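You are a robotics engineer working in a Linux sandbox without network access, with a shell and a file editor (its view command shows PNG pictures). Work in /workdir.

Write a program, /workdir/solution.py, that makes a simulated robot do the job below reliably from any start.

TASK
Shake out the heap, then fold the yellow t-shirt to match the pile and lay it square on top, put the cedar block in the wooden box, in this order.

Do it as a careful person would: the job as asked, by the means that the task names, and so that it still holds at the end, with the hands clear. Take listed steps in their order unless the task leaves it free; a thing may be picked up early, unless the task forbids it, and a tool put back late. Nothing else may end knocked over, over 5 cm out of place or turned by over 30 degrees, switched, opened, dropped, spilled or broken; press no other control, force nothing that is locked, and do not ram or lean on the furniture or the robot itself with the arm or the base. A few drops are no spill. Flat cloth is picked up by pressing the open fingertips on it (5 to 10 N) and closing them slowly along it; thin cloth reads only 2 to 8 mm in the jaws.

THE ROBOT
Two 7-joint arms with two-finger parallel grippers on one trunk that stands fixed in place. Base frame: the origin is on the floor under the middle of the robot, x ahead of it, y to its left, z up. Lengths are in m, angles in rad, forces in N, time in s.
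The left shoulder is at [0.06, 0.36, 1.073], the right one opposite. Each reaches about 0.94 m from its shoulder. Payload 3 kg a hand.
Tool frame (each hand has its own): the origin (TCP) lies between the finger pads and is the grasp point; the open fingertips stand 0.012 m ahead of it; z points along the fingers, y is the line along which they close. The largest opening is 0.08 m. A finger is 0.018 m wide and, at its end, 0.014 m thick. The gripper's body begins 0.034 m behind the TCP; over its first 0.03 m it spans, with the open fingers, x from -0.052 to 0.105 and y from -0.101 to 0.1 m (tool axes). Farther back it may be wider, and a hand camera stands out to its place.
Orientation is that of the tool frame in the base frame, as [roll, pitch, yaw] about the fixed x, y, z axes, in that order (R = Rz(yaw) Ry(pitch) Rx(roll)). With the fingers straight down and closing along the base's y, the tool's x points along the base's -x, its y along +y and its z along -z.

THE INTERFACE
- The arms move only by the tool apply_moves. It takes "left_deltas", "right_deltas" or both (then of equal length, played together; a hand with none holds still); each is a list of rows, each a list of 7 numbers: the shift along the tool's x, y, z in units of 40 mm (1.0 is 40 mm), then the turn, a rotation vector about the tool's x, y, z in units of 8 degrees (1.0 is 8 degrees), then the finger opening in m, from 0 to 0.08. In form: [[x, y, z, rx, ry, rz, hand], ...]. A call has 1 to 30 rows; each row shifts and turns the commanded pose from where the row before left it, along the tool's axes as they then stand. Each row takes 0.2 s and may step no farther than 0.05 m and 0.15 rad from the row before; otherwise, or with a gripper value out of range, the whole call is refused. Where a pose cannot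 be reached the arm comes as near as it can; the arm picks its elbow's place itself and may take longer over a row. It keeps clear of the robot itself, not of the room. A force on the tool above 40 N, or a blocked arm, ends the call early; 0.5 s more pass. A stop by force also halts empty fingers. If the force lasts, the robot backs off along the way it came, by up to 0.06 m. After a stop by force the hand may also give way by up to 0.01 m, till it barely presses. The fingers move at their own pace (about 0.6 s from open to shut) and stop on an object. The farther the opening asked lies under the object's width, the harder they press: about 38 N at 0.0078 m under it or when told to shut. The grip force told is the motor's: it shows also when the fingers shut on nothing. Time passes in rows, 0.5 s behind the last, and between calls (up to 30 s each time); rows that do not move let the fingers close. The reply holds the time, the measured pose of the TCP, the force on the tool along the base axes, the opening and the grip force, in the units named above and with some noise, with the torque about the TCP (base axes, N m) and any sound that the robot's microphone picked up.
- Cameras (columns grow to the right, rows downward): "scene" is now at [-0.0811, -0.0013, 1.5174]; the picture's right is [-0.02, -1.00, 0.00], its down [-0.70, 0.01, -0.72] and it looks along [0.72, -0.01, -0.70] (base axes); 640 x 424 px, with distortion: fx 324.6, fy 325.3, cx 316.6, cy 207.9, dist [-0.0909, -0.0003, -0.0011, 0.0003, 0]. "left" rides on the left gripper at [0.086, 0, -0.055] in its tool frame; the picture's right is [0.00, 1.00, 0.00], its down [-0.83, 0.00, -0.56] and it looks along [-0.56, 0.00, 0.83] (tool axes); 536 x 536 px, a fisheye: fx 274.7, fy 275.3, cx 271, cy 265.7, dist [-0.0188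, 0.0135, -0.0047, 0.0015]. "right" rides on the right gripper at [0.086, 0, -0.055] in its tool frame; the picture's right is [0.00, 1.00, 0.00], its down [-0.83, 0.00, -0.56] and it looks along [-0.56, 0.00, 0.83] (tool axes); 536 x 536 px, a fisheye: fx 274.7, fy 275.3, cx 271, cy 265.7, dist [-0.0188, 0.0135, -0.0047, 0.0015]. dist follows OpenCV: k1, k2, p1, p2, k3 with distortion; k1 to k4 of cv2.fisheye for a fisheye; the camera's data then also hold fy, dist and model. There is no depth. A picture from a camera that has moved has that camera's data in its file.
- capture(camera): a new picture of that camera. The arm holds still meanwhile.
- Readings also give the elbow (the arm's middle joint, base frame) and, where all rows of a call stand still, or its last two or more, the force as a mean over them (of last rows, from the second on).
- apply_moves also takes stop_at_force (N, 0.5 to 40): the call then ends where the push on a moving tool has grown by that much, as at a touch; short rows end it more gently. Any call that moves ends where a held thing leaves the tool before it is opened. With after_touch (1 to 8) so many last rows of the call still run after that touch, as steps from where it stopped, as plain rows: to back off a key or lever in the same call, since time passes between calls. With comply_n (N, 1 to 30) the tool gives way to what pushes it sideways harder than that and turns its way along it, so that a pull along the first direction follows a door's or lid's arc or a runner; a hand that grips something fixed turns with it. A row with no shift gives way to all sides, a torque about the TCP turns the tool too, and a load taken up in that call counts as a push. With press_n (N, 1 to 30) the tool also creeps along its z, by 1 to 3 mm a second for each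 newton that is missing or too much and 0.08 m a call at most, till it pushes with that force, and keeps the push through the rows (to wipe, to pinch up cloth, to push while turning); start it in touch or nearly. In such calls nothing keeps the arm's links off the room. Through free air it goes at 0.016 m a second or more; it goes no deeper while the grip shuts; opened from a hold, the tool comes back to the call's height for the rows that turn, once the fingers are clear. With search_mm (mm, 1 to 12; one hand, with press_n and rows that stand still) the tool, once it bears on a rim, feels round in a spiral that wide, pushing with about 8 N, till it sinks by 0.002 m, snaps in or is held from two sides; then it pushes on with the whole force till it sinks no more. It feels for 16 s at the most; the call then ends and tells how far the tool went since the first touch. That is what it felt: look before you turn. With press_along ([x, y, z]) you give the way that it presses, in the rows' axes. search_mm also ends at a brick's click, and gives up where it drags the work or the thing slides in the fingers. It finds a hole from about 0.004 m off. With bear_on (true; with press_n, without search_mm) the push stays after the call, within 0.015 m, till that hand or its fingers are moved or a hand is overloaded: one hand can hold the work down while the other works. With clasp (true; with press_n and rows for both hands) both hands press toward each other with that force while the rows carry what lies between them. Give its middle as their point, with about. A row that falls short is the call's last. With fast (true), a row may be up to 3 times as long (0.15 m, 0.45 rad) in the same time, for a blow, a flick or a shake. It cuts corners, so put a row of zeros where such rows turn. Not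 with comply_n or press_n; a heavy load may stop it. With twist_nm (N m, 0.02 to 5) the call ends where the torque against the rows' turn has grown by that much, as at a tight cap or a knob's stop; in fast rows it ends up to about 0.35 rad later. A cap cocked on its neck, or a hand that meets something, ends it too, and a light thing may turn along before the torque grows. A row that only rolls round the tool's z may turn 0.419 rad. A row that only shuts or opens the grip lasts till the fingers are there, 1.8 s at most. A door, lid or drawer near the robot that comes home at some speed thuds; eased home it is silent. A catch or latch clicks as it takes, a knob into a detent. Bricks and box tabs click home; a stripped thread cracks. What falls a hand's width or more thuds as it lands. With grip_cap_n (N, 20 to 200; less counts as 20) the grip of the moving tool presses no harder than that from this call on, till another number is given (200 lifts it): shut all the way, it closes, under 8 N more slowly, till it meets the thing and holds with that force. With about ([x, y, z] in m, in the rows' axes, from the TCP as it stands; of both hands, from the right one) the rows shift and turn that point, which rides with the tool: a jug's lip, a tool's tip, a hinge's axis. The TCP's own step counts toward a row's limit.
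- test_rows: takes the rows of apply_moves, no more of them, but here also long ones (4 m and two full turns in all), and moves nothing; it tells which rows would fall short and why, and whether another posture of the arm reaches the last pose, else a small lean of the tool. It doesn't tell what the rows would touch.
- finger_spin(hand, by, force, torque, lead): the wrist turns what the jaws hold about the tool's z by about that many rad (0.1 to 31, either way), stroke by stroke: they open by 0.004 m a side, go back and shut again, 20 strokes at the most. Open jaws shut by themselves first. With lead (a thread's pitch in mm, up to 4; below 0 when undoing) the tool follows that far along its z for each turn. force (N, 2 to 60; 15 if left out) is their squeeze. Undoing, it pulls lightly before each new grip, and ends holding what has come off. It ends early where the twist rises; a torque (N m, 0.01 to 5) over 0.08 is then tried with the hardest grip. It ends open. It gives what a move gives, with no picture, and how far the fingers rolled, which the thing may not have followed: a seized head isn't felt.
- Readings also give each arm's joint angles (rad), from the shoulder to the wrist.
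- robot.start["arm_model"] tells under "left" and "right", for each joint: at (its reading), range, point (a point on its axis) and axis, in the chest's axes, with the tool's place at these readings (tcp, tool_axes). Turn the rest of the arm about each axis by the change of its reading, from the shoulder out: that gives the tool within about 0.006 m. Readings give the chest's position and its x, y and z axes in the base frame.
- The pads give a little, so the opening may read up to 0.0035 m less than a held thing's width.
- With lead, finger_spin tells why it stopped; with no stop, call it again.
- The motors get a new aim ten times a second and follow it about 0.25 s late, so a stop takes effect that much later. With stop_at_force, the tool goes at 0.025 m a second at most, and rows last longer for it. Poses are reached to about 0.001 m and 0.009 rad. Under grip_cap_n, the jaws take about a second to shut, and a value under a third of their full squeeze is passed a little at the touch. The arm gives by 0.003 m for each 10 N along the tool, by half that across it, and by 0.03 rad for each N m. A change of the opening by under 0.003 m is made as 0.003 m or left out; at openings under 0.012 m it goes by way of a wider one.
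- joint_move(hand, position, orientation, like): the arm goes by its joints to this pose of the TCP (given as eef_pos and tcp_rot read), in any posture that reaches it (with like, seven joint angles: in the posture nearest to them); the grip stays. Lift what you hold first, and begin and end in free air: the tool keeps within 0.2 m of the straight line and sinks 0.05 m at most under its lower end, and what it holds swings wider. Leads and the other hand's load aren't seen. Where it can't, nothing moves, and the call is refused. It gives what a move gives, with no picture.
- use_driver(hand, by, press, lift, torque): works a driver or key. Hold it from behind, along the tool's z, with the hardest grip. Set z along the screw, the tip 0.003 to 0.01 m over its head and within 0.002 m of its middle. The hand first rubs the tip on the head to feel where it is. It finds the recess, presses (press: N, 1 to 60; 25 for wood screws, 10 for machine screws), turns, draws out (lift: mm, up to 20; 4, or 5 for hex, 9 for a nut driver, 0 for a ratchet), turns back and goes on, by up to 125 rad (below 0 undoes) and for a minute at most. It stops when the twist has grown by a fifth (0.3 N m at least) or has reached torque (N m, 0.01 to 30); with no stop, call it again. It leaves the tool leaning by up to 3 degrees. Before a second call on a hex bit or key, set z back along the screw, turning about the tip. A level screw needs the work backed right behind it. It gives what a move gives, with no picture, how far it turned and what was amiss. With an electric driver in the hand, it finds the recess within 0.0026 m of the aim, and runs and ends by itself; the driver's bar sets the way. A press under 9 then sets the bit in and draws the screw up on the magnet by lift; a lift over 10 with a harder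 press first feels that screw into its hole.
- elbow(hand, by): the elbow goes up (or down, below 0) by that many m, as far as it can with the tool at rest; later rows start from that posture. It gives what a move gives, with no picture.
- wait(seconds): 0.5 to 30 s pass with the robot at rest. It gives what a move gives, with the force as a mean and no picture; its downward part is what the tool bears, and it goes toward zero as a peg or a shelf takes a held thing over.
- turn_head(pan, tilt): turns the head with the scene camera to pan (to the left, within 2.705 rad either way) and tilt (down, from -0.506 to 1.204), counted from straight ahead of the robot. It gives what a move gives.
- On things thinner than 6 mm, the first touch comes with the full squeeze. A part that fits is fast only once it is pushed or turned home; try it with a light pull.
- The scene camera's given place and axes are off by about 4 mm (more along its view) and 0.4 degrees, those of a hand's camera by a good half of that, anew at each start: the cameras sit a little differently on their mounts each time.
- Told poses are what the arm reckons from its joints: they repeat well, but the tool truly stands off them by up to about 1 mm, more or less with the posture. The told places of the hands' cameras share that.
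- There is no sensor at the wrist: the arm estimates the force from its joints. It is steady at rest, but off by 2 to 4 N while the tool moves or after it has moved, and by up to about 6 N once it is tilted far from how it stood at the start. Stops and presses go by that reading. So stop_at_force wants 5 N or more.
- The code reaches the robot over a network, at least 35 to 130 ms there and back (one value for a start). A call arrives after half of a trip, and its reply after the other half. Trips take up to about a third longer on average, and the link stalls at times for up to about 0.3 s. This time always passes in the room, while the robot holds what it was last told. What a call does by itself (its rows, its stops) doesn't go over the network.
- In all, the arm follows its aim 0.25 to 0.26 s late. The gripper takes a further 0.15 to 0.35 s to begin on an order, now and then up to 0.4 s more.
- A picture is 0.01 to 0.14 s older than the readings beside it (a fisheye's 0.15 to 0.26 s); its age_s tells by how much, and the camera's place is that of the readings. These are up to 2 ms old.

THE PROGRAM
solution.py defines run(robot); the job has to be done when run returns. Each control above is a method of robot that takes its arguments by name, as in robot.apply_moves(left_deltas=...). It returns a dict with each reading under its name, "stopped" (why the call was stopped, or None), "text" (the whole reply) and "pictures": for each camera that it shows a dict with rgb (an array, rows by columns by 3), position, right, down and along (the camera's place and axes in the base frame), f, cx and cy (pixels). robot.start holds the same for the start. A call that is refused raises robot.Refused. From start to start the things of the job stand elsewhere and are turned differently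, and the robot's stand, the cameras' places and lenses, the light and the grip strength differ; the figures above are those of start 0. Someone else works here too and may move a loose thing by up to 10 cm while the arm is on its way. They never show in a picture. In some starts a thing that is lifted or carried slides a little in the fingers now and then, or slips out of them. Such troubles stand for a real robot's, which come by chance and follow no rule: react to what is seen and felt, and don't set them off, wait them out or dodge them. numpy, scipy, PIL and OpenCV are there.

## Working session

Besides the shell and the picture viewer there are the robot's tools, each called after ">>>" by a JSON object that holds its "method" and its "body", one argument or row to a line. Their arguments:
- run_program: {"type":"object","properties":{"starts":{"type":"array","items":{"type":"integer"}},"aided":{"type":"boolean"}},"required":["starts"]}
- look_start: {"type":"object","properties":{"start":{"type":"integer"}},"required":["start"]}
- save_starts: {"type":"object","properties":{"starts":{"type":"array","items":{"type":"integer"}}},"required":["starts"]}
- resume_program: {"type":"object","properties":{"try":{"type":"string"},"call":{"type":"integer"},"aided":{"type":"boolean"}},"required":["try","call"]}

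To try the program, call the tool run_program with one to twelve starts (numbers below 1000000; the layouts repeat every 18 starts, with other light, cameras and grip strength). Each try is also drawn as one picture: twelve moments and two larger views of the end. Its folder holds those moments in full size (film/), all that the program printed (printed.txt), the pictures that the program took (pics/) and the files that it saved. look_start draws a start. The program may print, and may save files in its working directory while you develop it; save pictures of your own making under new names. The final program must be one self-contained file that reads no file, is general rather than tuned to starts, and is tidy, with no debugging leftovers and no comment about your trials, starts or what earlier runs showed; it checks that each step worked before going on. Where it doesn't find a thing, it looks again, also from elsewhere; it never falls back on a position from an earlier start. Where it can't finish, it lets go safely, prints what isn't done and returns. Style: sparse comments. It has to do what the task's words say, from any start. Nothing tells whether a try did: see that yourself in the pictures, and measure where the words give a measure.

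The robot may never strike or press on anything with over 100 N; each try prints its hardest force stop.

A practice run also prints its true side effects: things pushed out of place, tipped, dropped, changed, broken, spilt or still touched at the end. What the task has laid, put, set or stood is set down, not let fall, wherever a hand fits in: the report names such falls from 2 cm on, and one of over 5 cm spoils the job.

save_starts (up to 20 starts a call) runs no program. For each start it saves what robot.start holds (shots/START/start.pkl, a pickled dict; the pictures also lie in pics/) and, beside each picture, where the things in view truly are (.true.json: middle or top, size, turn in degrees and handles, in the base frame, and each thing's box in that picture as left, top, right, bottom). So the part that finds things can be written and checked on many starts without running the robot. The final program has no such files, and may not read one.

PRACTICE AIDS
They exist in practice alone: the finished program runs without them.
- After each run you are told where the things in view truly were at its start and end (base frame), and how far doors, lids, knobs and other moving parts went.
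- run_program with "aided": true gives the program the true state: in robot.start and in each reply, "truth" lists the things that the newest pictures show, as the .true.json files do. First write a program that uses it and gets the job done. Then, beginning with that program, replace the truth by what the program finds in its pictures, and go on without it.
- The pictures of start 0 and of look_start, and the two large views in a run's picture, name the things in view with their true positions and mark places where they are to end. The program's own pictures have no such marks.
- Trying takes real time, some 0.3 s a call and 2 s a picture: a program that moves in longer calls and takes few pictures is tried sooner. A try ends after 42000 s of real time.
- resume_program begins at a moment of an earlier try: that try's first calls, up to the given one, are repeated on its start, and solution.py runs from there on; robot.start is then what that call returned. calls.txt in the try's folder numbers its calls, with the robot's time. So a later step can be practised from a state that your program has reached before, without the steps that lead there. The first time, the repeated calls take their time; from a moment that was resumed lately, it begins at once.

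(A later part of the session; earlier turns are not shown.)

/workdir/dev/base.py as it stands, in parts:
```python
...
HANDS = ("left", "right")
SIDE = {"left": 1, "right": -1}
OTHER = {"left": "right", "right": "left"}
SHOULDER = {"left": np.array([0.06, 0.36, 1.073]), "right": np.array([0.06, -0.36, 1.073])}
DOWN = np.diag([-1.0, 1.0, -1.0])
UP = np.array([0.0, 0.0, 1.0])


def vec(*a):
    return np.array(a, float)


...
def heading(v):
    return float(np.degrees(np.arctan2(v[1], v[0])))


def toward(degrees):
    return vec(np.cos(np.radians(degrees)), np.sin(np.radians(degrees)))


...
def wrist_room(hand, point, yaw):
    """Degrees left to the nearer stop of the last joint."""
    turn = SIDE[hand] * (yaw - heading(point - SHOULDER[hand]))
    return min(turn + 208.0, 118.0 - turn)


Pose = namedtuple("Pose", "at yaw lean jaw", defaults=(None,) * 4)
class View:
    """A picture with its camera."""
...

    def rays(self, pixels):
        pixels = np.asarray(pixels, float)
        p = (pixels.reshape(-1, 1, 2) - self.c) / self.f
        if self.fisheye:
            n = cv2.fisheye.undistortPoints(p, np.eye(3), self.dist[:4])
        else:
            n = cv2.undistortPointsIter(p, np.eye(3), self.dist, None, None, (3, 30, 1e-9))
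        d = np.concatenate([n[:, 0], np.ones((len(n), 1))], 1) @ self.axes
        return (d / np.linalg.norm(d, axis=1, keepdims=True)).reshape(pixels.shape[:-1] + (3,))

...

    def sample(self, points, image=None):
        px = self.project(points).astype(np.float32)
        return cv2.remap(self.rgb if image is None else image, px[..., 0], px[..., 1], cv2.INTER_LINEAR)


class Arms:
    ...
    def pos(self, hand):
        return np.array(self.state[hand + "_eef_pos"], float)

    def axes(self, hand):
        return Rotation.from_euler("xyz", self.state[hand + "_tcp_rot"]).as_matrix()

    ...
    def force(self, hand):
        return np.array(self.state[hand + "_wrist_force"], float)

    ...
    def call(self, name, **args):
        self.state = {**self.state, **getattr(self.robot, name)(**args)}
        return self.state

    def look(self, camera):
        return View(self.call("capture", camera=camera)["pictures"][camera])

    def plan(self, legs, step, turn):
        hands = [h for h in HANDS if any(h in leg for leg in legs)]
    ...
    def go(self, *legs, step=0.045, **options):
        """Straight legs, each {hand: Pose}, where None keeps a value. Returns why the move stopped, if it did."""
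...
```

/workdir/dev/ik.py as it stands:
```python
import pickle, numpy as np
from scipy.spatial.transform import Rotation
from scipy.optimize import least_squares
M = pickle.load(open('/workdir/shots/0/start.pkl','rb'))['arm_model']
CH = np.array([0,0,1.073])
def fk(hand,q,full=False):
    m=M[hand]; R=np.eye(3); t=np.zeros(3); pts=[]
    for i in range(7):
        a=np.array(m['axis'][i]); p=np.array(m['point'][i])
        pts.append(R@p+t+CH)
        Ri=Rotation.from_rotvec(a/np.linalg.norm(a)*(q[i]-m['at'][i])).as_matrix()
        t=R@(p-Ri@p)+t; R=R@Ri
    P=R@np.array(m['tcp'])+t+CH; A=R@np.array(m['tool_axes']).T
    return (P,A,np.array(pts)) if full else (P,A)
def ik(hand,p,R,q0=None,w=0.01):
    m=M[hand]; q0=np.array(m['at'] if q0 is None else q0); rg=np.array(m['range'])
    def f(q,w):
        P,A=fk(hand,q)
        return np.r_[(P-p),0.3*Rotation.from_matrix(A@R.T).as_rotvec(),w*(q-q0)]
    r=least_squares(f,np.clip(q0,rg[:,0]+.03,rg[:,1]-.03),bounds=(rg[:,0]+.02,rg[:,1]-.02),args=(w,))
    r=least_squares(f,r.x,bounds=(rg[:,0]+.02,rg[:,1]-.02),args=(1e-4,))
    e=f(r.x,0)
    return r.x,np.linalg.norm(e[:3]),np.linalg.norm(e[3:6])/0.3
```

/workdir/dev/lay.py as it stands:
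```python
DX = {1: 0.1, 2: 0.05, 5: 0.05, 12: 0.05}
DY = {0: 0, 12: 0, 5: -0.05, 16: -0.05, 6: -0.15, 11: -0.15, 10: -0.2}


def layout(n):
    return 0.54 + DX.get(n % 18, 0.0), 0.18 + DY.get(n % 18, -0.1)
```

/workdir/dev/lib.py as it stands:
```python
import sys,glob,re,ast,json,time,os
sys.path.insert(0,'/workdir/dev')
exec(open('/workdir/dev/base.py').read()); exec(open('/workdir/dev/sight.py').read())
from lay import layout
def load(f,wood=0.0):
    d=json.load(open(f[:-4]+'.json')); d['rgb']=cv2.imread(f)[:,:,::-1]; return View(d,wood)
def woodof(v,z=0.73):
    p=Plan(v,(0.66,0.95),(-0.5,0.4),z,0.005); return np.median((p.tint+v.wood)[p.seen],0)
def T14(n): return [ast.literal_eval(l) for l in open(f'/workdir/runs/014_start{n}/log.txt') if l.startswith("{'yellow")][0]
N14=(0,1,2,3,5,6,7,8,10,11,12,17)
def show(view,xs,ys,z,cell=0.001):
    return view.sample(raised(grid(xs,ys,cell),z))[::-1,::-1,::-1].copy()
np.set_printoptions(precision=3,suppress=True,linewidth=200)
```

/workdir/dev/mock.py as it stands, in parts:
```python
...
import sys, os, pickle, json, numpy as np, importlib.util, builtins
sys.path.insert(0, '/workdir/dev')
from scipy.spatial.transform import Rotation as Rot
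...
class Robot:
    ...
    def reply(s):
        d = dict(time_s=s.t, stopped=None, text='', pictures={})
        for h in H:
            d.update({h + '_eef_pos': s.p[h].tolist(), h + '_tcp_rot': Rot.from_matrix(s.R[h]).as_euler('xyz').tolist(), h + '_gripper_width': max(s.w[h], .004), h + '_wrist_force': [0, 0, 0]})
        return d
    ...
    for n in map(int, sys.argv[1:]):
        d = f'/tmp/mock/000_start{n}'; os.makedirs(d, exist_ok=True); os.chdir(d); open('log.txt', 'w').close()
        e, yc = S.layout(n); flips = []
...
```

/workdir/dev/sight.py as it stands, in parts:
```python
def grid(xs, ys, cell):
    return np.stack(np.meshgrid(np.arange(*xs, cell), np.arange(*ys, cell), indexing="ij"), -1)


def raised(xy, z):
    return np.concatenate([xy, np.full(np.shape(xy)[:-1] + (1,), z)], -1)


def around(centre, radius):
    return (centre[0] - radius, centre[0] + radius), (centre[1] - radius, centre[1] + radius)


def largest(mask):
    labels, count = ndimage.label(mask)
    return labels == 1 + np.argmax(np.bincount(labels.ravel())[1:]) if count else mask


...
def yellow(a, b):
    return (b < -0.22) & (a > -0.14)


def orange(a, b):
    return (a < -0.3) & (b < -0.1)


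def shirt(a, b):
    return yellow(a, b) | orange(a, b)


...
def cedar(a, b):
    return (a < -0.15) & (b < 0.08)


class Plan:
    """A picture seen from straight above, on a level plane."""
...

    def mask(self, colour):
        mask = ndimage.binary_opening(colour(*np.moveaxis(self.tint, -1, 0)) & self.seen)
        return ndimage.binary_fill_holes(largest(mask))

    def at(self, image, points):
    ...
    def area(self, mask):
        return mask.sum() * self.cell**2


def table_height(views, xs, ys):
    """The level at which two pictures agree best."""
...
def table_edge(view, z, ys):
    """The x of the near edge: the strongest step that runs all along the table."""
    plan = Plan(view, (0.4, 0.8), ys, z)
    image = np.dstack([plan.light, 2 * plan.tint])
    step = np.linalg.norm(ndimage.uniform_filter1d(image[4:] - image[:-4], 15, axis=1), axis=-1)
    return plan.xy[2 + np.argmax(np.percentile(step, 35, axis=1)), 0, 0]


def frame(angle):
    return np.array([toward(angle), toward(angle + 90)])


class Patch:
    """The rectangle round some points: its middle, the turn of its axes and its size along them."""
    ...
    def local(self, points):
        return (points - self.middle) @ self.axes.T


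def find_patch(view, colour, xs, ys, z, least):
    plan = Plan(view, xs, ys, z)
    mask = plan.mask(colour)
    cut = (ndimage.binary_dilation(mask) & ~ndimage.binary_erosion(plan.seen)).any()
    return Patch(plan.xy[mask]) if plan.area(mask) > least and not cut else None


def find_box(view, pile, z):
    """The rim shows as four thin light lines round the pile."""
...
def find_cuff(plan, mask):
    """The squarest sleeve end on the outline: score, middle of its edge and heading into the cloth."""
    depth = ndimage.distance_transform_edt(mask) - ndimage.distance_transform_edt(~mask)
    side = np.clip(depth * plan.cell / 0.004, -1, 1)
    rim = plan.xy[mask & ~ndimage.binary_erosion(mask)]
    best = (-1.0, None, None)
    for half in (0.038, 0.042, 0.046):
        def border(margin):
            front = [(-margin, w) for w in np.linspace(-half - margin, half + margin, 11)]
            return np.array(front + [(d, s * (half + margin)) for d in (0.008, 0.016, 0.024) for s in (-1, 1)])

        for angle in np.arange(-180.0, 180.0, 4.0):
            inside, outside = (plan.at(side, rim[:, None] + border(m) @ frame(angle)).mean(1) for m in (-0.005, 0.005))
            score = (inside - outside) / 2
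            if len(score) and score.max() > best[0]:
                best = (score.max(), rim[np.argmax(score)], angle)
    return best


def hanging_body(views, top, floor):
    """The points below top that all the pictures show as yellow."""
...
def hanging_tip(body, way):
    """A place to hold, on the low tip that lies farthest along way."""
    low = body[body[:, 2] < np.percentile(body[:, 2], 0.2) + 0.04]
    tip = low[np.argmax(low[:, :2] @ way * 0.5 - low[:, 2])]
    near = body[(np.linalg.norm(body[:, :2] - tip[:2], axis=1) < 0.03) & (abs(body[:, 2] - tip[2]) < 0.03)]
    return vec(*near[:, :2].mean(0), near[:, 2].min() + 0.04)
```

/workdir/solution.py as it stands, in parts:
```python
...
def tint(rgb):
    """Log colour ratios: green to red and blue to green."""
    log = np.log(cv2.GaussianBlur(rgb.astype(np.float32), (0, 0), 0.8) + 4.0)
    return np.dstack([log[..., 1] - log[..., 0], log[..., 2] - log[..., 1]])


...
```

```bash
cd /workdir; python3 - <<'E'
s=open('dev/sight.py').read()
s=s.replace('''    return (a < -0.15) & (b < 0.08)''','''    return (a < -0.14) & (b < 0.08) & (b > -0.38)''')
s=s.replace('''def largest(mask):
    labels, count = ndimage.label(mask)
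    return labels == 1 + np.argmax(np.bincount(labels.ravel())[1:]) if count else mask
''','''def largest(mask, most=np.inf):
    labels, count = ndimage.label(mask)
    sizes = np.bincount(labels.ravel())
    sizes[0], sizes[sizes > most] = 0, 0
    return (labels == np.argmax(sizes)) & sizes.any()
''')
s=s.replace('''    def mask(self, colour):
        mask = ndimage.binary_opening(colour(*np.moveaxis(self.tint, -1, 0)) & self.seen)
        return ndimage.binary_fill_holes(largest(mask))
''','''    def mask(self, colour, most=np.inf):
        mask = ndimage.binary_opening(colour(*np.moveaxis(self.tint, -1, 0)) & self.seen)
        return ndimage.binary_fill_holes(largest(mask, most / self.cell**2))
''')
s=s.replace('''def find_patch(view, colour, xs, ys, z, least):
    plan = Plan(view, xs, ys, z)
    mask = plan.mask(colour)
    cut = (ndimage.binary_dilation(mask) & ~ndimage.binary_erosion(plan.seen)).any()
    return Patch(plan.xy[mask]) if plan.area(mask) > least and not cut else None
''','''def find_patch(view, colour, xs, ys, z, areas):
    """The largest patch of that colour, if it is seen whole."""
    plan = Plan(view, xs, ys, z)
    mask = plan.mask(colour, areas[1])
    cut = (ndimage.binary_dilation(mask) & ~plan.seen).any()
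    return Patch(plan.xy[mask]) if plan.area(mask) > areas[0] and not cut else None


def pile_top(views, pile, table):
    """Two pictures agree on the outline half a shirt's thickness under the top."""
    def overlap(z):
        a, b = (Plan(view, *around(pile.middle, 0.2), z, 0.003).mask(green) for view in views)
        return (a & b).sum() / max((a | b).sum(), 1)

    return max(table + np.arange(0.01, 0.12, 0.002), key=overlap) + 0.011
''')
s=s.replace('''    side = np.clip(depth * plan.cell / 0.004, -1, 1)
    rim = plan.xy[mask & ~ndimage.binary_erosion(mask)]''','''    side = np.clip(depth * plan.cell / 0.004, -1, 1) * plan.seen
    rim = plan.xy[mask & ~ndimage.binary_erosion(mask)]''')
s=s.replace('''    return vec(*near[:, :2].mean(0), near[:, 2].min() + 0.04)''','''    return vec(*near[:, :2].mean(0), near[:, 2].min() + 0.032)


def curtain(view, top):
    """How far the shirt hangs below top, its width near the bottom and the area of print that shows."""
    yz = grid((top[1] - 0.3, top[1] + 0.3), (top[2] - 0.55, top[2] + 0.02), 0.004)
    a, b = np.moveaxis(view.sample(np.roll(raised(yz, top[0]), 1, -1), view.tint) - view.wood, -1, 0)
    cloth = ndimage.binary_fill_holes(largest(ndimage.binary_opening(yellow(a, b))))
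    widths = cloth.sum(0) * 0.004
    low = int(np.argmax(widths > 0.02))
    return top[2] - yz[0, low, 1], widths[min(low + 14, len(widths) - 1)], (cloth & orange(a, b)).sum() * 0.004**2''')
open('dev/sight.py','w').write(s)
s=open('dev/base.py').read()
s=s.replace('''    def look(self, camera):
        return View(self.call("capture", camera=camera)["pictures"][camera])

''','')
s=s.replace('''UP = np.array([0.0, 0.0, 1.0])
''','''UP = np.array([0.0, 0.0, 1.0])
UPRIGHT = np.zeros(2)
''')
i=s.index('    def rays(self'); j=s.index('    def sample(self')
s=s[:i]+s[j:]
open('dev/base.py','w').write(s)
E
cat > dev/job.py <<'E'


class Failed(Exception):
    pass


def pair(x, y, z, half, yaw=None, lean=None, jaw=None):
    """Mirrored poses for both hands."""
    return {h: Pose(vec(x, y + SIDE[h] * half, z), None if yaw is None else -SIDE[h] * yaw, lean, jaw) for h in HANDS}


class Job(Arms):
    def __init__(self, robot):
        super().__init__(robot)
        self.wood = {}

    # Moving and looking

    def move(self, *legs, **options):
        stopped = self.go(*legs, **options)
        if stopped:
            raise Failed(stopped)

    def travel(self, *legs):
        self.move(*legs, step=0.09, fast=True)

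    def touch(self, hand, z):
        """Goes down until the tool meets something, or to z."""
        return self.go({hand: Pose(raised(self.pos(hand)[:2], z))}, step=0.02, stop_at_force=5)

    def look(self, camera):
        view = View(self.call("capture", camera=camera)["pictures"][camera], self.wood.get(camera, 0.0))
        keep(self, camera)  #D
        return view

    def holds(self, hand):
        return self.aim[hand].jaw == 0.0 and self.width(hand) > 0.0017

    def check_holds(self, *hands):
        if not all(map(self.holds, hands)):
            raise Failed("the cloth is not in the fingers")

    def pinch(self, grips, level, press=7):
        self.travel({h: g._replace(at=raised(g.at, level + 0.09)) for h, g in grips.items()})
        self.move({h: Pose(raised(g.at, level + 0.04)) for h, g in grips.items()},
                  {**{h: Pose(raised(g.at, level + 0.019)) for h, g in grips.items()}, "step": 0.012})
        self.gather(list(grips), press)

    def gather(self, hands, press=7):
        self.move({**{h: Pose() for h in hands}, "rows": 3}, {h: Pose(jaw=0.0) for h in hands}, press_n=press)
        say(self, "pinched")  #D
        self.check_holds(*hands)

    def release(self, *hands, jaw=0.03):
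        self.move({**{h: Pose(jaw=jaw) for h in hands}, "rows": 3})

    def shake(self, *hands, swing=0.09):
        high = {h: Pose(self.pos(h)) for h in hands}
        low = {h: Pose(self.pos(h) - swing * UP) for h in hands}
        self.move(*[low, low, high, high] * 2, {**high, "rows": 3}, step=0.14, fast=True)
        self.check_holds(*hands)

    def parked(self, hand):
        return Pose(vec(self.edge - 0.02, self.lane + SIDE[hand] * 0.33, self.table + 0.34), 0.0, UPRIGHT, 0.08)

    def above(self, xy, height=0.32):
        return Pose(raised(xy, self.table + height), 0.0, UPRIGHT, 0.08)

    def stand_clear(self, poses):
        """Up and away from the cloth first, then to the poses."""
        rise = {h: Pose(raised(self.pos(h)[:2], max(self.pos(h)[2], self.table + 0.14))) for h in poses}
        self.travel(rise, poses, {h: Pose() for h in poses})

    def overlook(self):
        self.stand_clear({"left": self.above(vec(self.edge + 0.11, self.lane)),
                          "right": self.above(vec(self.edge + 0.11, min(self.pile.middle[1], self.lane - 0.33)))})
        return self.look("left")

    def outline(self, view, height=0.006):
        plan = Plan(view, (self.edge, self.edge + 0.5), (self.lane - 0.35, self.lane + 0.35), self.table + height)
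        points = plan.xy[plan.mask(shirt)]
        if len(points) < 2000:
            raise Failed("the shirt does not lie between basket and box")
        return points

    # The table

    def survey(self):
        self.call("turn_head", pan=0.0, tilt=0.65)
        for ahead, aside in ((0.0, 0.0), (0.08, -0.14), (0.0, 0.16), (-0.08, -0.2)):
            self.travel(pair(0.62 + ahead, aside - 0.04, 1.12, 0.26, 0.0, UPRIGHT, 0.08), {h: Pose() for h in HANDS})
            views = {camera: self.look(camera) for camera in ("scene", "left", "right")}
            eyes = views["left"], views["right"]
            ys = (aside - 0.25, aside + 0.25)
            self.table = table_height(eyes, (0.55, 0.95), ys)
            self.edge = np.mean([table_edge(view, self.table, ys) for view in eyes])
            for camera, view in views.items():
                plan = Plan(view, (self.edge + 0.02, self.edge + 0.3), (-0.5, 0.4), self.table, 0.005)
                self.wood[camera] = view.wood = np.median(plan.tint[plan.seen], 0) + view.wood
            xs = (self.edge, self.edge + 0.55)
            self.pile = find_patch(eyes[1], green, xs, (-0.8, 0.3), self.table + 0.04, (0.02, 0.1))
            if self.pile:
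                self.rise = pile_top(eyes, self.pile, self.table) - self.table
                self.find_pile(eyes[1])
                plan = Plan(eyes[0], xs, (self.pile.middle[1], 0.9), self.table)
                basket = plan.xy[plan.mask(pink)]
                wall = max(self.box.point(ahead, self.box.size[1] / 2)[1] for ahead in (-0.1, 0.1))
                self.basket = basket[:, 1].min() - 0.02 if len(basket) > 500 else wall + 0.6
                self.lane = wall + 0.232 + 0.3 * max(self.basket - wall - 0.49, 0.0)
                print("survey", *np.round([self.table, self.edge, self.rise, wall, self.lane, self.basket], 3))  #D
                return eyes[0]
        raise Failed("the pile was not found")

    def find_pile(self, view):
        pile = find_patch(view, green, *around(self.pile.middle, 0.3), self.table + self.rise - 0.006, (0.02, 0.1))
        if pile:
            self.pile, self.box = pile, find_box(view, pile, self.table + 0.04)
        print("pile", pile and (pile.middle, pile.angle, pile.size))  #D
        return pile

    # From the heap to a hold by both sleeves

    def cuff_in(self, view):
        plan = Plan(view, (self.edge, self.edge + 0.5), (self.lane - 0.6, self.lane + 0.5), self.table + 0.003)
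        mask = plan.mask(shirt)
        found = find_cuff(plan, mask) if plan.area(mask) > 0.005 else None
        print("cuff", found)  #D
        return found

    def cuff_grip(self, hand, point, inward):
        """The turn from closing square to the cuff that suits the wrist and keeps the hand off the basket."""
        def cost(option):
            yaw, turn = option
            body = np.array([(x, y) for x in (-0.105, 0.052) for y in (-0.1, 0.1)]) @ frame(yaw)
            over = max(point[1] + body[:, 1].max() + 0.004 - self.basket, 0.0)
            return abs(turn + 20) + 5000 * over + 50 * max(8 - wrist_room(hand, raised(point, self.table), yaw), 0.0)

        turns = np.arange(-180.0, 180.0, 3.0)
        return min(((inward - 90 + turn + k, turn) for turn in turns for k in (-360, 0, 360)), key=cost)

    def pick_up(self, view):
        """Pinches the shirt by a cuff. Returns the hand and the yaw at which the other sleeve hangs toward the robot."""
        target = None
        for aside in (0.0, 0.0, -0.25, 0.0, 0.15, 0.0, 0.0):
            found = self.cuff_in(view)
            if not found:
                self.stand_clear({"left": self.above(vec(self.edge + 0.1, max(self.lane + aside, -0.1)), 0.42), "right": self.parked("right")})
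                view, target = self.look("left"), None
                continue
            score, middle, inward = found
            point = middle + 0.026 * toward(inward)
            hand = "left" if point[1] > -0.08 else "right"
            yaw, turn = self.cuff_grip(hand, point, inward)
            if target is not None and np.linalg.norm(point - target) < 0.025:
                break
            target = point
            self.stand_clear({hand: Pose(raised(point, self.table + 0.15), yaw, UPRIGHT, 0.05), OTHER[hand]: self.parked(OTHER[hand])})
            view = self.look(hand)
        if target is None:
            raise Failed("the yellow shirt was not found")
        in_box = (abs(self.box.local(point)) < self.box.size / 2 + 0.04).all()
        level = self.table + self.rise * in_box
        self.move({hand: Pose(raised(point, level + 0.07), yaw)}, {hand: Pose(raised(point, level + 0.032)), "step": 0.02})
        self.touch(hand, level - 0.005)
        say(self, "touched")  #D
        self.gather([hand])
        if score > 0.75 and abs(self.pos(hand)[2] - 0.017 - self.table) < 0.012:
            self.table = self.pos(hand)[2] - 0.017
        return hand, turn - 50.0

    def hang(self, holder, yaw):
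        """Lifts and shakes the shirt. Returns where the other hand can take its low tip."""
        taker, s = OTHER[holder], SIDE[holder]
        top = vec(self.edge + 0.08, self.lane + 0.02 * s, self.table + 0.6)
        yaw = max((yaw - 360, yaw, yaw + 360), key=lambda option: wrist_room(holder, top, option))
        yaw += s * max(-wrist_room(holder, top, yaw) + 8, 0.0) * np.sign(-45 - s * (yaw - heading(top - SHOULDER[holder])))
        watch = Pose(top + vec(-0.07, -0.27 * s, -0.27), 75.0 * s, 60 * toward(75.0 * s), 0.08)
        self.travel({holder: Pose(raised(self.pos(holder)[:2], max(self.pos(holder)[2], self.table + 0.3)))},
                    {holder: Pose(top, yaw, UPRIGHT), taker: watch})
        self.shake(holder)
        self.call("wait", seconds=0.5)
        body = hanging_body((self.look("scene"), self.look(taker)), self.pos(holder), self.table + 0.04)
        if len(body) < 100:
            raise Failed("the shirt is not seen hanging")
        return hanging_tip(body, toward(-130.0 * s))

    def take_tip(self, taker, tip):
        yaw = -75.0 * SIDE[taker]
        way = raised(toward(yaw), 0.0)
        self.move({taker: Pose(tip - 0.12 * way, yaw, 60 * toward(yaw), 0.08)}, {taker: Pose(tip + 0.015 * way), "step": 0.035})
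        self.move({taker: Pose(jaw=0.0)})
        say(self, "took tip")  #D
        return self.holds(taker)

    def drop_hold(self, hand):
        """One hand lets go, while the other goes on holding the shirt."""
        self.release(hand, jaw=0.08)
        self.travel({hand: Pose(self.pos(hand) + vec(-0.05, 0.12 * SIDE[hand], 0.0))})

    def open_out(self, holder, yaw):
        """Goes from corner to corner until the shirt hangs by its two sleeves. Returns half their span and its depth."""
        for attempt in range(7):
            taker, s = OTHER[holder], SIDE[holder]
            tip = self.hang(holder, yaw)
            span = np.linalg.norm(tip - self.pos(holder))
            print("tip", tip, "span %.3f" % span)  #D
            if not self.take_tip(taker, tip):
                self.drop_hold(taker)
                continue
            x, z, half = self.edge + 0.05, self.table + 0.46, 0.49 * span
            slant = pair(x, self.lane, z, 0.35 * span, 85.0, UPRIGHT)
            self.move({h: pose._replace(at=pose.at + 0.27 * span * s * SIDE[h] * UP) for h, pose in slant.items()},
                      pair(x, self.lane, z, half, 90.0))
            self.shake(*HANDS, swing=0.07)
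            depth, width, _ = curtain(self.look("scene"), vec(x, self.lane, z))
            print("curtain %.3f %.3f" % (depth, width))  #D
            if span > 0.38 and 0.22 < depth < 0.42 and width > 0.25:
                return half, depth
            if span > 0.38 and attempt % 2 == 0:
                self.drop_hold(taker)
                yaw += 180.0
            else:
                self.drop_hold(holder)
                holder, yaw = taker, 75.0 * s
        raise Failed("the shirt did not hang open")

    # Folding

    def take_hem(self, half, depth):
        """Draws the shirt over the table's edge, so that its hem lies flat, and pinches the hem's corners."""
        x, y, z = self.edge, self.lane, self.table
        more = depth - 0.29
        self.move(pair(x - 0.08, y, z + 0.42 + more, half), pair(x - 0.08, y, z + 0.26 + more, half), pair(x + 0.08, y, z + 0.24 + more, half),
                  pair(x + 0.235 + more, y, z + 0.14, half), pair(x + 0.26 + more, y, z + 0.075, min(half, self.basket - y - 0.11)))
        self.release(*HANDS, jaw=0.05)
        points = self.outline(self.overlook(), 0.003)
        points = points[points[:, 0] < points[:, 0].min() + 0.1]
        corners = {h: points[np.argmax(points @ vec(-1, SIDE[h]))] for h in HANDS}
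        hem = corners["left"] - corners["right"]
        print("hem", corners, np.linalg.norm(hem))  #D
        if not 0.26 < np.linalg.norm(hem) < 0.36:
            raise Failed("the hem does not lie straight")
        self.pinch({h: Pose(corners[h] + vec(0.014, -0.019 * SIDE[h]), -90.0 * SIDE[h], UPRIGHT, 0.045) for h in HANDS}, z)
        return np.linalg.norm(self.pos("left") - self.pos("right")) / 2 + 0.003

    def fold_in_half(self, half):
        """Lays the shirt out flat on its front, collar away, then lays the hem on the shoulders."""
        y, z = self.lane, self.table
        line = self.pile.middle[0] - np.tan(np.radians(self.pile.angle)) * (y - self.pile.middle[1])
        x = np.clip(line - 0.105, self.edge + 0.04, max(self.edge + 0.04, 0.66))
        far = min(x + 0.37, 0.93)
        self.move(pair(self.edge + 0.08, y, z + 0.27, half), pair(self.edge + 0.1, y, z + 0.48, half), step=0.07, fast=True)
        self.check_holds(*HANDS)
        depth, width, front = curtain(self.look("scene"), vec(self.edge + 0.1, y, z + 0.48))
        print("hh %.3f %.3f %.4f" % (depth, width, front))  #D
        self.move(pair(far - 0.02, y, z + 0.47, half), step=0.07, fast=True)
        self.move(pair(far, y, z + 0.45, half), pair(far - 0.43, y, z + 0.035, half), pair(x - 0.185, y, z + 0.035, half))
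        self.check_holds(*HANDS)
        self.look("scene")  #D
        self.move(pair(x - 0.145, y, z + 0.09, half), pair(x - 0.045, y, z + 0.165, half), pair(x + 0.025, y, z + 0.155, half),
                  pair(x + 0.148, y, z + 0.028, half), step=0.04)
        self.check_holds(*HANDS)
        self.release(*HANDS)
        if front < 0.0005:
            raise Failed("the shirt lies on its back")

    def fold_side(self):
        """Turns the right sleeve and side over like a page. Returns the y of the shirt's middle line."""
        points = self.outline(self.overlook())
        near, far = np.percentile(points[:, 0], [0.5, 99.5])
        right, left = np.percentile(points[points[:, 0] < near + 0.035, 1], [1, 99])
        middle, x = (right + left) / 2, near + 0.1
        band = points[abs(points[:, 0] - x) < 0.015, 1] - middle
        print("half near %.3f len %.3f width %.3f middle %.3f out %.3f %.3f" % (near, far - near, left - right, middle, band.min(), band.max()))  #D
        start = -band.min() - 0.012
        end = 0.245 - start
        self.travel({"left": self.parked("left"), "right": Pose(vec(x, middle - start, self.table + 0.2), 90.0)})
        self.pinch({"right": Pose(vec(x, middle - start), 90.0, 12 * toward(-90), 0.03)}, self.table)
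        arc = ((0.07, 0.04), (0.3, 0.068), (0.56, 0.076), (0.78, 0.066), (1.0, 0.04))
        self.move(*[{"right": Pose(vec(x, middle - start - k * (end - start), self.table + z), lean=12 * (1 - k) * toward(-90))} for k, z in arc],
                  step=0.035)
        self.check_holds("right")
        self.release("right", jaw=0.02)
        return middle

    def turn_onto_pile(self, middle):
        """Draws the shirt across the pile by its folded side and turns it back over its trailing side."""
        points = self.outline(self.overlook(), 0.012)
        self.find_pile(self.look("right"))
        near, far = np.percentile(points[:, 0], [0.5, 99.5])
        x = near + 0.108
        band = points[abs(points[:, 0] - x) < 0.03, 1]
        fold = np.percentile(band, 1)
        print("flap near %.3f len %.3f fold %.3f tip %.3f" % (near, far - near, fold - middle, band.max() - middle))  #D
        self.travel({"left": self.parked("left"), "right": Pose(vec(x, fold - 0.03, self.table + 0.2))})
        self.pinch({"right": Pose(vec(x, fold + 0.012), 0.0, 14 * toward(90), 0.048)}, self.table + 0.006, 9)
        pile, top, start = self.pile, self.table + self.rise, self.pos("right")
        ahead = -pile.size[0] / 2 + (x - near)

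        def over(left, height, lean):
            return {"right": Pose(raised(pile.point(ahead, left), top + height), pile.angle, lean * pile.axes[1])}

        self.move({"right": Pose(start + 0.05 * UP)}, over(pile.local(start[:2])[1] - 0.06, 0.07, 14), over(0.0, 0.1, 14), over(-0.187, 0.12, 14))
        self.check_holds("right")
        self.look("scene")  #D
        self.move(over(-0.15, 0.148, 8), over(-0.095, 0.16, 0), over(-0.02, 0.14, -10), over(0.04, 0.095, -22), over(0.085, 0.035, -38), step=0.035)
        self.check_holds("right")
        self.release("right", jaw=0.035)
        self.move({"right": Pose(self.pos("right") + raised(0.04 * pile.axes[1], 0.04))})

    def misfit(self):
        """How far the shirt's near, right, far and left edges stand out from those of the pile."""
        self.stand_clear({"right": self.above(self.pile.middle + vec(-0.02, 0.0), 0.36)})
        view = self.look("right")
        patch = find_patch(view, shirt, *around(self.pile.middle, 0.35), self.table + self.rise + 0.012, (0.01, 0.2))
        if not patch:
            raise Failed("the shirt is not on the pile")
        low, high = np.percentile(self.pile.local(patch.points), [1.5, 98.5], axis=0) / 0.97
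        edges = np.concatenate([-low, high]) - np.tile(self.pile.size, 2) / 2
        print("placed", edges, patch.size, patch.angle - self.pile.angle)  #D
        return edges

    # The block

    def block_in(self, view, xs, ys):
        block = find_patch(view, cedar, (max(xs[0], self.edge + 0.005), xs[1]), ys, self.table + 0.02, (0.001, 0.005))
        print("block", block and (block.middle, block.angle, block.size))  #D
        return block

    def find_block(self):
        """Finds the block and looks at it from straight above. Returns it with the yaw that closes on its ends."""
        for ahead, aside in ((0.08, -0.15), (0.0, -0.25), (0.16, -0.05), (0.05, 0.2)):
            self.stand_clear({"right": self.above(vec(self.edge + ahead, self.box.middle[1] + aside), 0.36)})
            block = self.block_in(self.look("right"), (self.edge, self.edge + 0.5), (self.box.middle[1] - 0.55, self.box.middle[1] + 0.45))
            for _ in range(3):
                if not block:
                    break
                yaw = block.angle - 90.0 * (block.size[0] > block.size[1]) * (1 if block.angle > 20 else -1)
                if self.in_box(block) or np.linalg.norm(self.pos("right")[:2] - 0.07 * toward(yaw) - block.middle) < 0.02:
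                    return block, yaw
                self.stand_clear({"right": self.above(block.middle + 0.07 * toward(yaw), 0.15)._replace(yaw=yaw)})
                block = self.block_in(self.look("right"), *around(block.middle, 0.17))
        raise Failed("the cedar block was not found")

    def in_box(self, block):
        return (abs(self.box.local(block.middle)) < self.box.size / 2 - 0.008).all()

    def grip_block(self, point, yaw, lean, width):
        """Comes down round the block, a little aside if a finger lands on it."""
        self.move({"right": Pose(raised(point, self.table + 0.075), yaw, lean, 0.08)}, step=0.07, fast=True)
        for aside in (0.0, 0.005, -0.005):
            self.move({"right": Pose(raised(point + aside * toward(yaw + 90), self.table + 0.042))}, step=0.02)
            if not self.touch("right", self.table + 0.017) or self.pos("right")[2] < self.table + 0.023:
                self.move({"right": Pose(jaw=0.0)})
                say(self, "block grip")  #D
                if abs(self.width("right") - width) < 0.01:
                    return
                self.release("right", jaw=0.08)
                break
            say(self, "finger on block")  #D
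            self.move({"right": Pose(self.pos("right") + 0.012 * UP)})
        raise Failed("the block was missed")

    def set_block_down(self, point, yaw, lean, height):
        held = self.width("right")
        self.move({"right": Pose(raised(self.pos("right")[:2], self.table + height))},
                  {"right": Pose(raised(point, self.table + height), yaw, lean)},
                  {"right": Pose(raised(point, self.table + 0.036)), "step": 0.02}, step=0.035)
        if self.width("right") < held - 0.01:
            raise Failed("the block slipped out")
        self.touch("right", self.table + 0.012)
        say(self, "block down")  #D
        self.release("right", jaw=0.08)
        self.move({"right": Pose(self.pos("right") + 0.08 * UP)}, step=0.03)

    def stow_block(self):
        """Puts the block in the strip beside the pile, held by its ends, so that the hand stays off the shirts."""
        box = self.box
        block, yaw = self.find_block()
        if self.in_box(block):
            return True
        fingers = block.middle + np.array([(x, y) for x in (-0.012, 0.012) for y in (-0.068, 0.068)]) @ frame(yaw)
        if (abs(box.local(fingers)) < box.size / 2 + 0.006).all(1).any():
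            across = min((yaw - 90, yaw + 90), key=lambda option: toward(option) @ (block.middle - box.middle))
            self.grip_block(block.middle, across, UPRIGHT, block.size.min() - 0.003)
            self.set_block_down(box.point(-0.05, -box.size[1] / 2 - 0.095), 90.0, UPRIGHT, 0.036)
        else:
            self.grip_block(block.middle, yaw, 12 * toward(yaw), block.size.max())
            self.set_block_down(box.point(-0.02, -box.size[1] / 2 + 0.028), box.angle + 90, 12 * box.axes[1], 0.075)
        return False

    # The whole job

    def let_go(self):
        """Lays whatever cloth is held on the free part of the table and opens the fingers."""
        held = [h for h in HANDS if self.holds(h)]
        if held:
            half = np.linalg.norm(self.pos("left") - self.pos("right")) / 2 if len(held) == 2 else 0.0
            for x, z, spread in ((0.05, 0.5, half), (0.12, 0.38, half), (0.24, 0.09, min(half, 0.14))):
                poses = pair(self.edge + x, self.lane, self.table + z, spread, None, UPRIGHT)
                self.go({h: poses[h] if h in held else self.parked(h) for h in HANDS})
        self.go({**{h: Pose(jaw=0.05) for h in HANDS}, "rows": 3})

    def fold_shirt(self, view):
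        half, depth = self.open_out(*self.pick_up(view))
        self.fold_in_half(self.take_hem(half, depth))
        self.turn_onto_pile(self.fold_side())
        return self.misfit()


def run(robot):
    job = Job(robot)
    try:
        view = job.survey()
        job.fold_shirt(view)
        for _ in range(4):
            if job.stow_block():
                break
        job.stand_clear({h: job.parked(h) for h in HANDS})
    except Failed as error:
        print("FAILED", error)
        job.look("scene")
    say(job, "end")  #D
E
cat > dev/dbg.py <<'E'


import time, builtins, json, os
T0 = time.time()
np.set_printoptions(precision=3, suppress=True, linewidth=200)


def print(*a, **k):
    with open("log.txt", "a") as f:
        builtins.print(*a, file=f)


def say(arms, tag=""):
    s = arms.state
    print(tag, "real=%.0f" % (time.time() - T0), "t=%.1f" % s["time_s"], *["%s p=%s w=%.4f F=%s" % (h[0], np.round(arms.pos(h), 3).tolist(), arms.width(h), np.round(arms.force(h), 1).tolist()) for h in HANDS], "stop=", s["stopped"], flush=True)


def truth(arms, name="yellow t-shirt"):
    for t in arms.state.get("truth", {}).get("things", []) if isinstance(arms.state.get("truth"), dict) else arms.state.get("truth", []):
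        if t["name"] == name and "centre" in t:
            return t


def keep(arms, c):
    import inspect
    arms.shots = getattr(arms, "shots", 0) + 1
    names = [f.function for f in inspect.stack()[2:5]]
    tag = "v_%02d_%s_%s" % (arms.shots, next(n for n in names if n not in ("overlook", "<dictcomp>", "<listcomp>")), c)
    p = arms.state["pictures"][c]
    cv2.imwrite(tag + ".png", np.asarray(p["rgb"])[:, :, ::-1])
    json.dump({**{k: (np.asarray(x).tolist() if k != "model" else x) for k, x in p.items() if k != "rgb"}, "wood": np.asarray(arms.wood.get(c, 0.0)).tolist()}, open(tag + ".json", "w"))
    t = truth(arms)
    print("  #", tag, "t=%.1f" % arms.state["time_s"], {k: t[k] for k in t if k != "name"} if t else "", flush=True)
E
cat > dev/mk.sh <<'E'
#!/bin/bash
cd /workdir; cat dev/base.py dev/dbg.py dev/sight.py dev/job.py "$@" > solution.py; python3 -m py_compile solution.py
E
dev/mk.sh; grep -n "def fk" -A28 dev/ik.py | head -70; python3 - <<'E'
import json
T=json.load(open('/workdir/shots/0/pics/000_scene.true.json'))['things']
print([t for t in T if 'bask' in t['name'] or 'box' in t['name']])
E
```

```text
6:def fk(hand,q,full=False):
7-    m=M[hand]; R=np.eye(3); t=np.zeros(3); pts=[]
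8-    for i in range(7):
9-        a=np.array(m['axis'][i]); p=np.array(m['point'][i])
10-        pts.append(R@p+t+CH)
11-        Ri=Rotation.from_rotvec(a/np.linalg.norm(a)*(q[i]-m['at'][i])).as_matrix()
12-        t=R@(p-Ri@p)+t; R=R@Ri
13-    P=R@np.array(m['tcp'])+t+CH; A=R@np.array(m['tool_axes']).T
14-    return (P,A,np.array(pts)) if full else (P,A)
15-def ik(hand,p,R,q0=None,w=0.01):
16-    m=M[hand]; q0=np.array(m['at'] if q0 is None else q0); rg=np.array(m['range'])
17-    def f(q,w):
18-        P,A=fk(hand,q)
19-        return np.r_[(P-p),0.3*Rotation.from_matrix(A@R.T).as_rotvec(),w*(q-q0)]
20-    r=least_squares(f,np.clip(q0,rg[:,0]+.03,rg[:,1]-.03),bounds=(rg[:,0]+.02,rg[:,1]-.02),args=(w,))
21-    r=least_squares(f,r.x,bounds=(rg[:,0]+.02,rg[:,1]-.02),args=(1e-4,))
22-    e=f(r.x,0)
23-    return r.x,np.linalg.norm(e[:3]),np.linalg.norm(e[3:6])/0.3
[{'name': 'wooden box', 'top': [0.72, -0.215, 0.735], 'size': [0.264, 0.264], 'yaw': -94.0}, {'name': 'wooden box', 'centre': [0.72, -0.215, 0.75], 'size': [0.28, 0.28, 0.04], 'yaw': -94.0, 'tilt': 0, 'foot_top_z': [0.73, 0.77], 'box': [334, 177, 423, 244]}, {'name': 'pink basket', 'centre': [0.763, 0.581, 0.772], 'size': [0.31, 0.25, 0.085], 'yaw': 14.0, 'tilt': 0, 'foot_top_z': [0.73, 0.815], 'box': [101, 159, 188, 243]}]
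```

```bash
cd /workdir; cat > dev/mock4.py <<'E'
"""Kinematic + clearance check of the whole job with faked perception. usage: mock4.py start..."""
import sys; sys.path.insert(0,'/workdir/dev')
from mock import *
import cv2, ast, inspect
from lay import layout
S=load(); vec=S.vec
def pic(f):
    d=json.load(open(f[:-4]+'.json')); d['rgb']=cv2.imread(f)[:,:,::-1].copy(); return d
def rect(x0,x1,y0,y1): return S.grid((x0,x1),(y0,y1),0.002).reshape(-1,2)
body=np.array([(x,y,-0.034) for x in np.linspace(-0.052,0.105,6) for y in np.linspace(-.1,.1,9)]+[(x,y,0.012) for x in (-.009,.009) for y in (-.03,.03)])
for n in map(int,sys.argv[1:]):
    d=f'/tmp/mock/000_start{n}'; os.makedirs(d,exist_ok=True); os.chdir(d); open('log.txt','w').close()
    e,yc=layout(n); r=Robot(n,lambda r:[]); D=f'/workdir/runs/014_start{n}/'
    T=[ast.literal_eval(l) for l in open(D+'log.txt') if l.startswith("{'yellow")][0]
    r.capture=lambda camera:dict(pictures={camera:pic(D+f'v_0over_{camera}.png')},stopped=None,time_s=r.t)
    J=S.Job(r); print('start',n); view=J.survey(); placed=[0]
    P=S.Plan(view,(e,e+.6),(0,.9),0.815); bk=P.xy[P.mask(S.pink)]; P2=S.Plan(view,(e,e+.6),(0,.9),0.73); bk0=P2.xy[P2.mask(S.pink)]
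    bk=bk0[::7]-vec(0,.02)
    from scipy.spatial import cKDTree
    tree=cKDTree(bk); old=r.apply_moves
    def apply(**k):
        hits={}
        for h in H:
            p,R=r.p[h].copy(),r.R[h].copy()
            for row in k.get(h+'_deltas') or []:
                row=np.array(row); p=p+R@row[:3]*.04; R=R@Rot.from_rotvec(np.radians(row[3:6]*8)).as_matrix()
                q=p+body@R.T
                for name,inside,top in (('basket',tree.query(q[:,:2])[0]<0.006,0.815),('pile',(abs(J.pile.local(q[:,:2]))<J.pile.size/2).all(1),0.777+.025*placed[0]),
                        ('rim',abs(abs(J.box.local(q[:,:2])).max(1)-.136)<.012,.77),('table',q[:,0]>e,.728)):
                    if inside.any() and q[inside,2].min()<top+.002*(name!='table'): hits[h,name]=round(min(hits.get((h,name),9),q[inside,2].min()-top),3)
        if hits: print('  HIT',[f.function for f in inspect.stack()[3:6]],hits)
        if 'stop_at_force' in k or 'press_n' in k:
            out=old(**k)
            for h in H:
                if r.p[h][2]<.745: r.p[h][2]=.746
            return r.reply()
        return old(**k)
    r.apply_moves=apply
    L=J.lane
    S.hanging_body=lambda views,top,floor: top+vec(-0.0,-0.05,-0.46)+np.random.rand(500,3)*vec(.03,.03,.1)
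    S.curtain=lambda v,top:(0.29,0.3,0.003)
    def outline(view,height=0.006):
        f=inspect.stack()[1].function
        if f=='take_hem': return rect(e+.055,e+.25,L-.157,L+.157)
        if f=='fold_side': J.x0=r.last-.148; return np.vstack([rect(J.x0,J.x0+.22,L-.165,L+.165),rect(J.x0+.06,J.x0+.15,L-.204,L+.204)])
        return rect(J.x0,J.x0+.22,L-.092,L+.204)
    J.outline=outline
    hd=J.open_out(*J.pick_up(view)); J.fold_in_half(J.take_hem(*hd)); r.last=r.p['left'][0]
    J.turn_onto_pile(J.fold_side()); placed[0]=1
    b=T['cedar block']; blk=[vec(*b['centre'][:2]),b['yaw']]
    J.block_in=lambda *a:S.Patch(blk[0]+rect(-.035,.035,-.016,.016)@S.frame(blk[1]))
    w=J.width; J.width=lambda h:(0.07 if J.aim[h].lean.any() else 0.031)
    sb=J.set_block_down
    def sd(point,yaw,lean,hh): sb(point,yaw,lean,hh); blk[:]=[point,90.0 if hh<.05 else yaw+90]; print('  block moved',hh)
    J.set_block_down=sd
    for _ in range(4):
        if J.stow_block(): break
    print('  time',round(r.t),'calls',r.n, open('log.txt').read().split('survey ')[1].split('\n')[0])
E
timeout 570 python3 dev/mock4.py 0 1 17 2>&1 | cut -c1-260
```

```text
start 0
  HIT ['touch', 'pick_up', '<module>'] {('left', 'table'): np.float64(-0.018)}
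  HIT ['touch', 'pick_up', '<module>'] {('left', 'table'): np.float64(-0.018)}
  HIT ['touch', 'set_block_down', 'sd'] {('right', 'table'): np.float64(-0.001)}
  block moved 0.075
  time 85 calls 50 0.727 0.54 0.049 -0.07 0.169 0.443
start 1
  HIT ['touch', 'pick_up', '<module>'] {('left', 'table'): np.float64(-0.016)}
  HIT ['touch', 'pick_up', '<module>'] {('left', 'table'): np.float64(-0.016)}
  HIT ['move', 'take_hem', '<module>'] {('right', 'pile'): np.float64(-0.025), ('right', 'rim'): np.float64(-0.012)}
  HIT ['move', 'release', 'take_hem'] {('right', 'pile'): np.float64(-0.025), ('right', 'rim'): np.float64(-0.012)}
  HIT ['move', 'fold_in_half', '<module>'] {('right', 'rim'): np.float64(-0.01)}
  HIT ['move', 'release', 'fold_in_half'] {('right', 'rim'): np.float64(-0.01)}
  block moved 0.036
  HIT ['touch', 'grip_block', 'stow_block'] {('right', 'rim'): np.float64(-0.006)}
  HIT ['move', 'grip_block', 'stow_block'] {('right', 'rim'): np.float64(-0.006)}
  HIT ['touch', 'set_block_down', 'sd'] {('right', 'table'): np.float64(-0.001)}
  block moved 0.075
  time 98 calls 60 0.729 0.64 0.047 -0.174 0.067 0.347
start 17
  HIT ['touch', 'pick_up', '<module>'] {('left', 'table'): np.float64(-0.008)}
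  HIT ['touch', 'set_block_down', 'sd'] {('right', 'table'): np.float64(-0.001)}
  block moved 0.075
  time 86 calls 49 0.737 0.541 0.049 -0.169 0.069 0.341
```

```bash
cd /workdir; python3 - <<'E'
s=open('dev/mock4.py').read()
s=s.replace("for y in np.linspace(-.1,.1,9)]+","for y in np.linspace(-.1,.1,9) if x<.06 or abs(y)<.06]+")
s=s.replace("np.linspace(-0.052,0.105,6)","(-.052,-.025,0,.025,.052,.08,.105)")
s=s.replace("        if hits: print","        if hits and inspect.stack()[3].function!='touch' or any(k[1]!='table' for k in hits): print")
open('dev/mock4.py','w').write(s)
s=open('dev/job.py').read()
s=s.replace('self.touch("right", self.table + 0.017) or self.pos("right")[2] < self.table + 0.023','self.touch("right", self.table + 0.019) or self.pos("right")[2] < self.table + 0.024')
s=s.replace('12 * toward(yaw), block','10 * toward(yaw), block').replace('12 * box.axes[1]','10 * box.axes[1]')
s=s.replace('self.touch(hand, level - 0.005)','self.touch(hand, level + 0.002)')
open('dev/job.py','w').write(s)
E
dev/mk.sh; (timeout 570 python3 dev/mock4.py 1 2 3 5 6 2>&1 | cut -c1-260 > /tmp/a.txt &  timeout 570 python3 dev/mock4.py 7 8 10 11 12 2>&1 | cut -c1-260 > /tmp/b.txt; wait); cat /tmp/a.txt /tmp/b.txt; cat /tmp/mock/000_start5/log.txt | grep -v "#" | cut -c1-200
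```

```text
start 1
  HIT ['move', 'fold_in_half', '<module>'] {('right', 'rim'): np.float64(0.001)}
  HIT ['move', 'release', 'fold_in_half'] {('right', 'rim'): np.float64(0.001)}
  block moved 0.036
  HIT ['touch', 'set_block_down', 'sd'] {('right', 'rim'): np.float64(0.0), ('right', 'table'): np.float64(-0.0)}
  block moved 0.075
  time 97 calls 59 0.729 0.64 0.047 -0.174 0.067 0.347
start 2
  HIT ['touch', 'set_block_down', 'sd'] {('right', 'rim'): np.float64(0.0), ('right', 'table'): np.float64(-0.0)}
  block moved 0.075
  time 85 calls 49 0.731 0.595 0.047 -0.173 0.062 0.328
start 3
  block moved 0.036
  HIT ['touch', 'set_block_down', 'sd'] {('right', 'rim'): np.float64(0.0), ('right', 'table'): np.float64(-0.0)}
  block moved 0.075
  time 97 calls 59 0.728 0.54 0.049 -0.16 0.084 0.37
start 5
  HIT ['move', 'fold_in_half', '<module>'] {('right', 'rim'): np.float64(0.001)}
  HIT ['move', 'release', 'fold_in_half'] {('right', 'rim'): np.float64(0.001)}
  block moved 0.036
  HIT ['touch', 'set_block_down', 'sd'] {('right', 'rim'): np.float64(0.0), ('right', 'table'): np.float64(-0.0)}
  block moved 0.075
  time 98 calls 59 0.725 0.59 0.047 -0.124 0.121 0.407
start 6
  HIT ['touch', 'set_block_down', 'sd'] {('right', 'rim'): np.float64(0.0), ('right', 'table'): np.float64(-0.0)}
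  block moved 0.075
  time 85 calls 49 0.732 0.536 0.047 -0.217 0.02 0.29
start 7
  block moved 0.036
  HIT ['touch', 'set_block_down', 'sd'] {('right', 'rim'): np.float64(0.0), ('right', 'table'): np.float64(-0.0)}
  block moved 0.075
  time 98 calls 59 0.732 0.54 0.045 -0.163 0.069 0.324
start 8
  HIT ['move', 'fold_in_half', '<module>'] {('left', 'basket'): np.float64(-0.024)}
  HIT ['move', 'release', 'fold_in_half'] {('left', 'basket'): np.float64(-0.024)}
  HIT ['touch', 'set_block_down', 'sd'] {('right', 'rim'): np.float64(0.0), ('right', 'table'): np.float64(-0.0)}
  block moved 0.075
  time 85 calls 49 0.734 0.54 0.045 -0.166 0.066 0.313
start 10
  HIT ['move', 'fold_in_half', '<module>'] {('left', 'basket'): np.float64(-0.023)}
  HIT ['move', 'release', 'fold_in_half'] {('left', 'basket'): np.float64(-0.023)}
  HIT ['touch', 'set_block_down', 'sd'] {('right', 'rim'): np.float64(0.0), ('right', 'table'): np.float64(-0.0)}
  block moved 0.075
  time 85 calls 49 0.734 0.538 0.045 -0.261 -0.029 0.214
start 11
  block moved 0.036
  HIT ['touch', 'set_block_down', 'sd'] {('right', 'rim'): np.float64(0.0), ('right', 'table'): np.float64(-0.0)}
  block moved 0.075
  time 97 calls 59 0.724 0.542 0.045 -0.228 0.01 0.28
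start 12
  HIT ['move', 'take_hem', '<module>'] {('right', 'pile'): np.float64(0.001)}
  HIT ['move', 'release', 'take_hem'] {('right', 'pile'): np.float64(0.001)}
  HIT ['move', 'fold_in_half', '<module>'] {('right', 'rim'): np.float64(-0.005)}
  HIT ['move', 'release', 'fold_in_half'] {('right', 'rim'): np.float64(-0.005)}
  HIT ['touch', 'set_block_down', 'sd'] {('right', 'rim'): np.float64(0.0), ('right', 'table'): np.float64(-0.0)}
  block moved 0.075
  time 86 calls 49 0.733 0.592 0.047 -0.063 0.174 0.444
pile (array([ 0.761, -0.229]), np.float64(0.0), array([0.21 , 0.184]))
survey 0.725 0.59 0.047 -0.124 0.121 0.407
cuff (np.float32(0.9789448), array([0.83 , 0.315]), np.float64(-132.0))
cuff (np.float32(0.9789448), array([0.83 , 0.315]), np.float64(-132.0))
touched real=46 t=5.4 l p=[0.813, 0.295, 0.746] w=0.0500 F=[0.0, 0.0, 0.0] r p=[0.57, -0.209, 1.065] w=0.0800 F=[0.0, 0.0, 0.0] stop= None
pinched real=46 t=6.7 l p=[0.813, 0.295, 0.746] w=0.0040 F=[0.0, 0.0, 0.0] r p=[0.57, -0.209, 1.065] w=0.0800 F=[0.0, 0.0, 0.0] stop= None
tip [0.685 0.105 0.901] span 0.430
took tip real=47 t=16.0 l p=[0.67, 0.141, 1.329] w=0.0040 F=[0.0, 0.0, 0.0] r p=[0.689, 0.119, 0.901] w=0.0040 F=[0.0, 0.0, 0.0] stop= None
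curtain 0.290 0.300
hem {'left': array([0.645, 0.276]), 'right': array([ 0.645, -0.036])} 0.3120000000000003
pinched real=49 t=32.8 l p=[0.659, 0.257, 0.748] w=0.0040 F=[0.0, 0.0, 0.0] r p=[0.659, -0.017, 0.748] w=0.0040 F=[0.0, 0.0, 0.0] stop= None
hh 0.290 0.300 0.0030
half near 0.656 len 0.218 width 0.324 middle 0.120 out -0.203 0.203
pinched real=52 t=52.2 l p=[0.57, 0.451, 1.069] w=0.0800 F=[0.0, 0.0, 0.0] r p=[0.756, -0.071, 0.748] w=0.0040 F=[0.0, 0.0, 0.0] stop= None
pile (array([ 0.758, -0.231]), np.float64(0.0), array([0.208, 0.181]))
flap near 0.656 len 0.218 fold -0.089 tip 0.203
pinched real=53 t=62.1 l p=[0.57, 0.451, 1.069] w=0.0800 F=[0.0, 0.0, 0.0] r p=[0.764, 0.043, 0.754] w=0.0040 F=[0.0, 0.0, 0.0] stop= None
block grip real=54 t=77.7 l p=[0.57, 0.451, 1.069] w=0.0310 F=[0.0, 0.0, 0.0] r p=[0.675, -0.467, 0.748] w=0.0310 F=[0.0, 0.0, 0.0] stop= None
block down real=55 t=80.1 l p=[0.57, 0.451, 1.069] w=0.0310 F=[0.0, 0.0, 0.0] r p=[0.723, -0.494, 0.746] w=0.0310 F=[0.0, 0.0, 0.0] stop= None
block grip real=55 t=88.9 l p=[0.57, 0.451, 1.069] w=0.0310 F=[0.0, 0.0, 0.0] r p=[0.724, -0.495, 0.748] w=0.0700 F=[0.0, 0.0, 0.0] stop= None
block down real=56 t=93.7 l p=[0.57, 0.451, 1.069] w=0.0310 F=[0.0, 0.0, 0.0] r p=[0.753, -0.371, 0.746] w=0.0700 F=[0.0, 0.0, 0.0] stop= None
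```

```bash
cd /workdir; sed -i 's/pair(x + 0.148, y, z + 0.028, half)/pair(x + 0.148, y, z + 0.03, half)/' dev/job.py; dev/mk.sh
```

```text
(no output)
```

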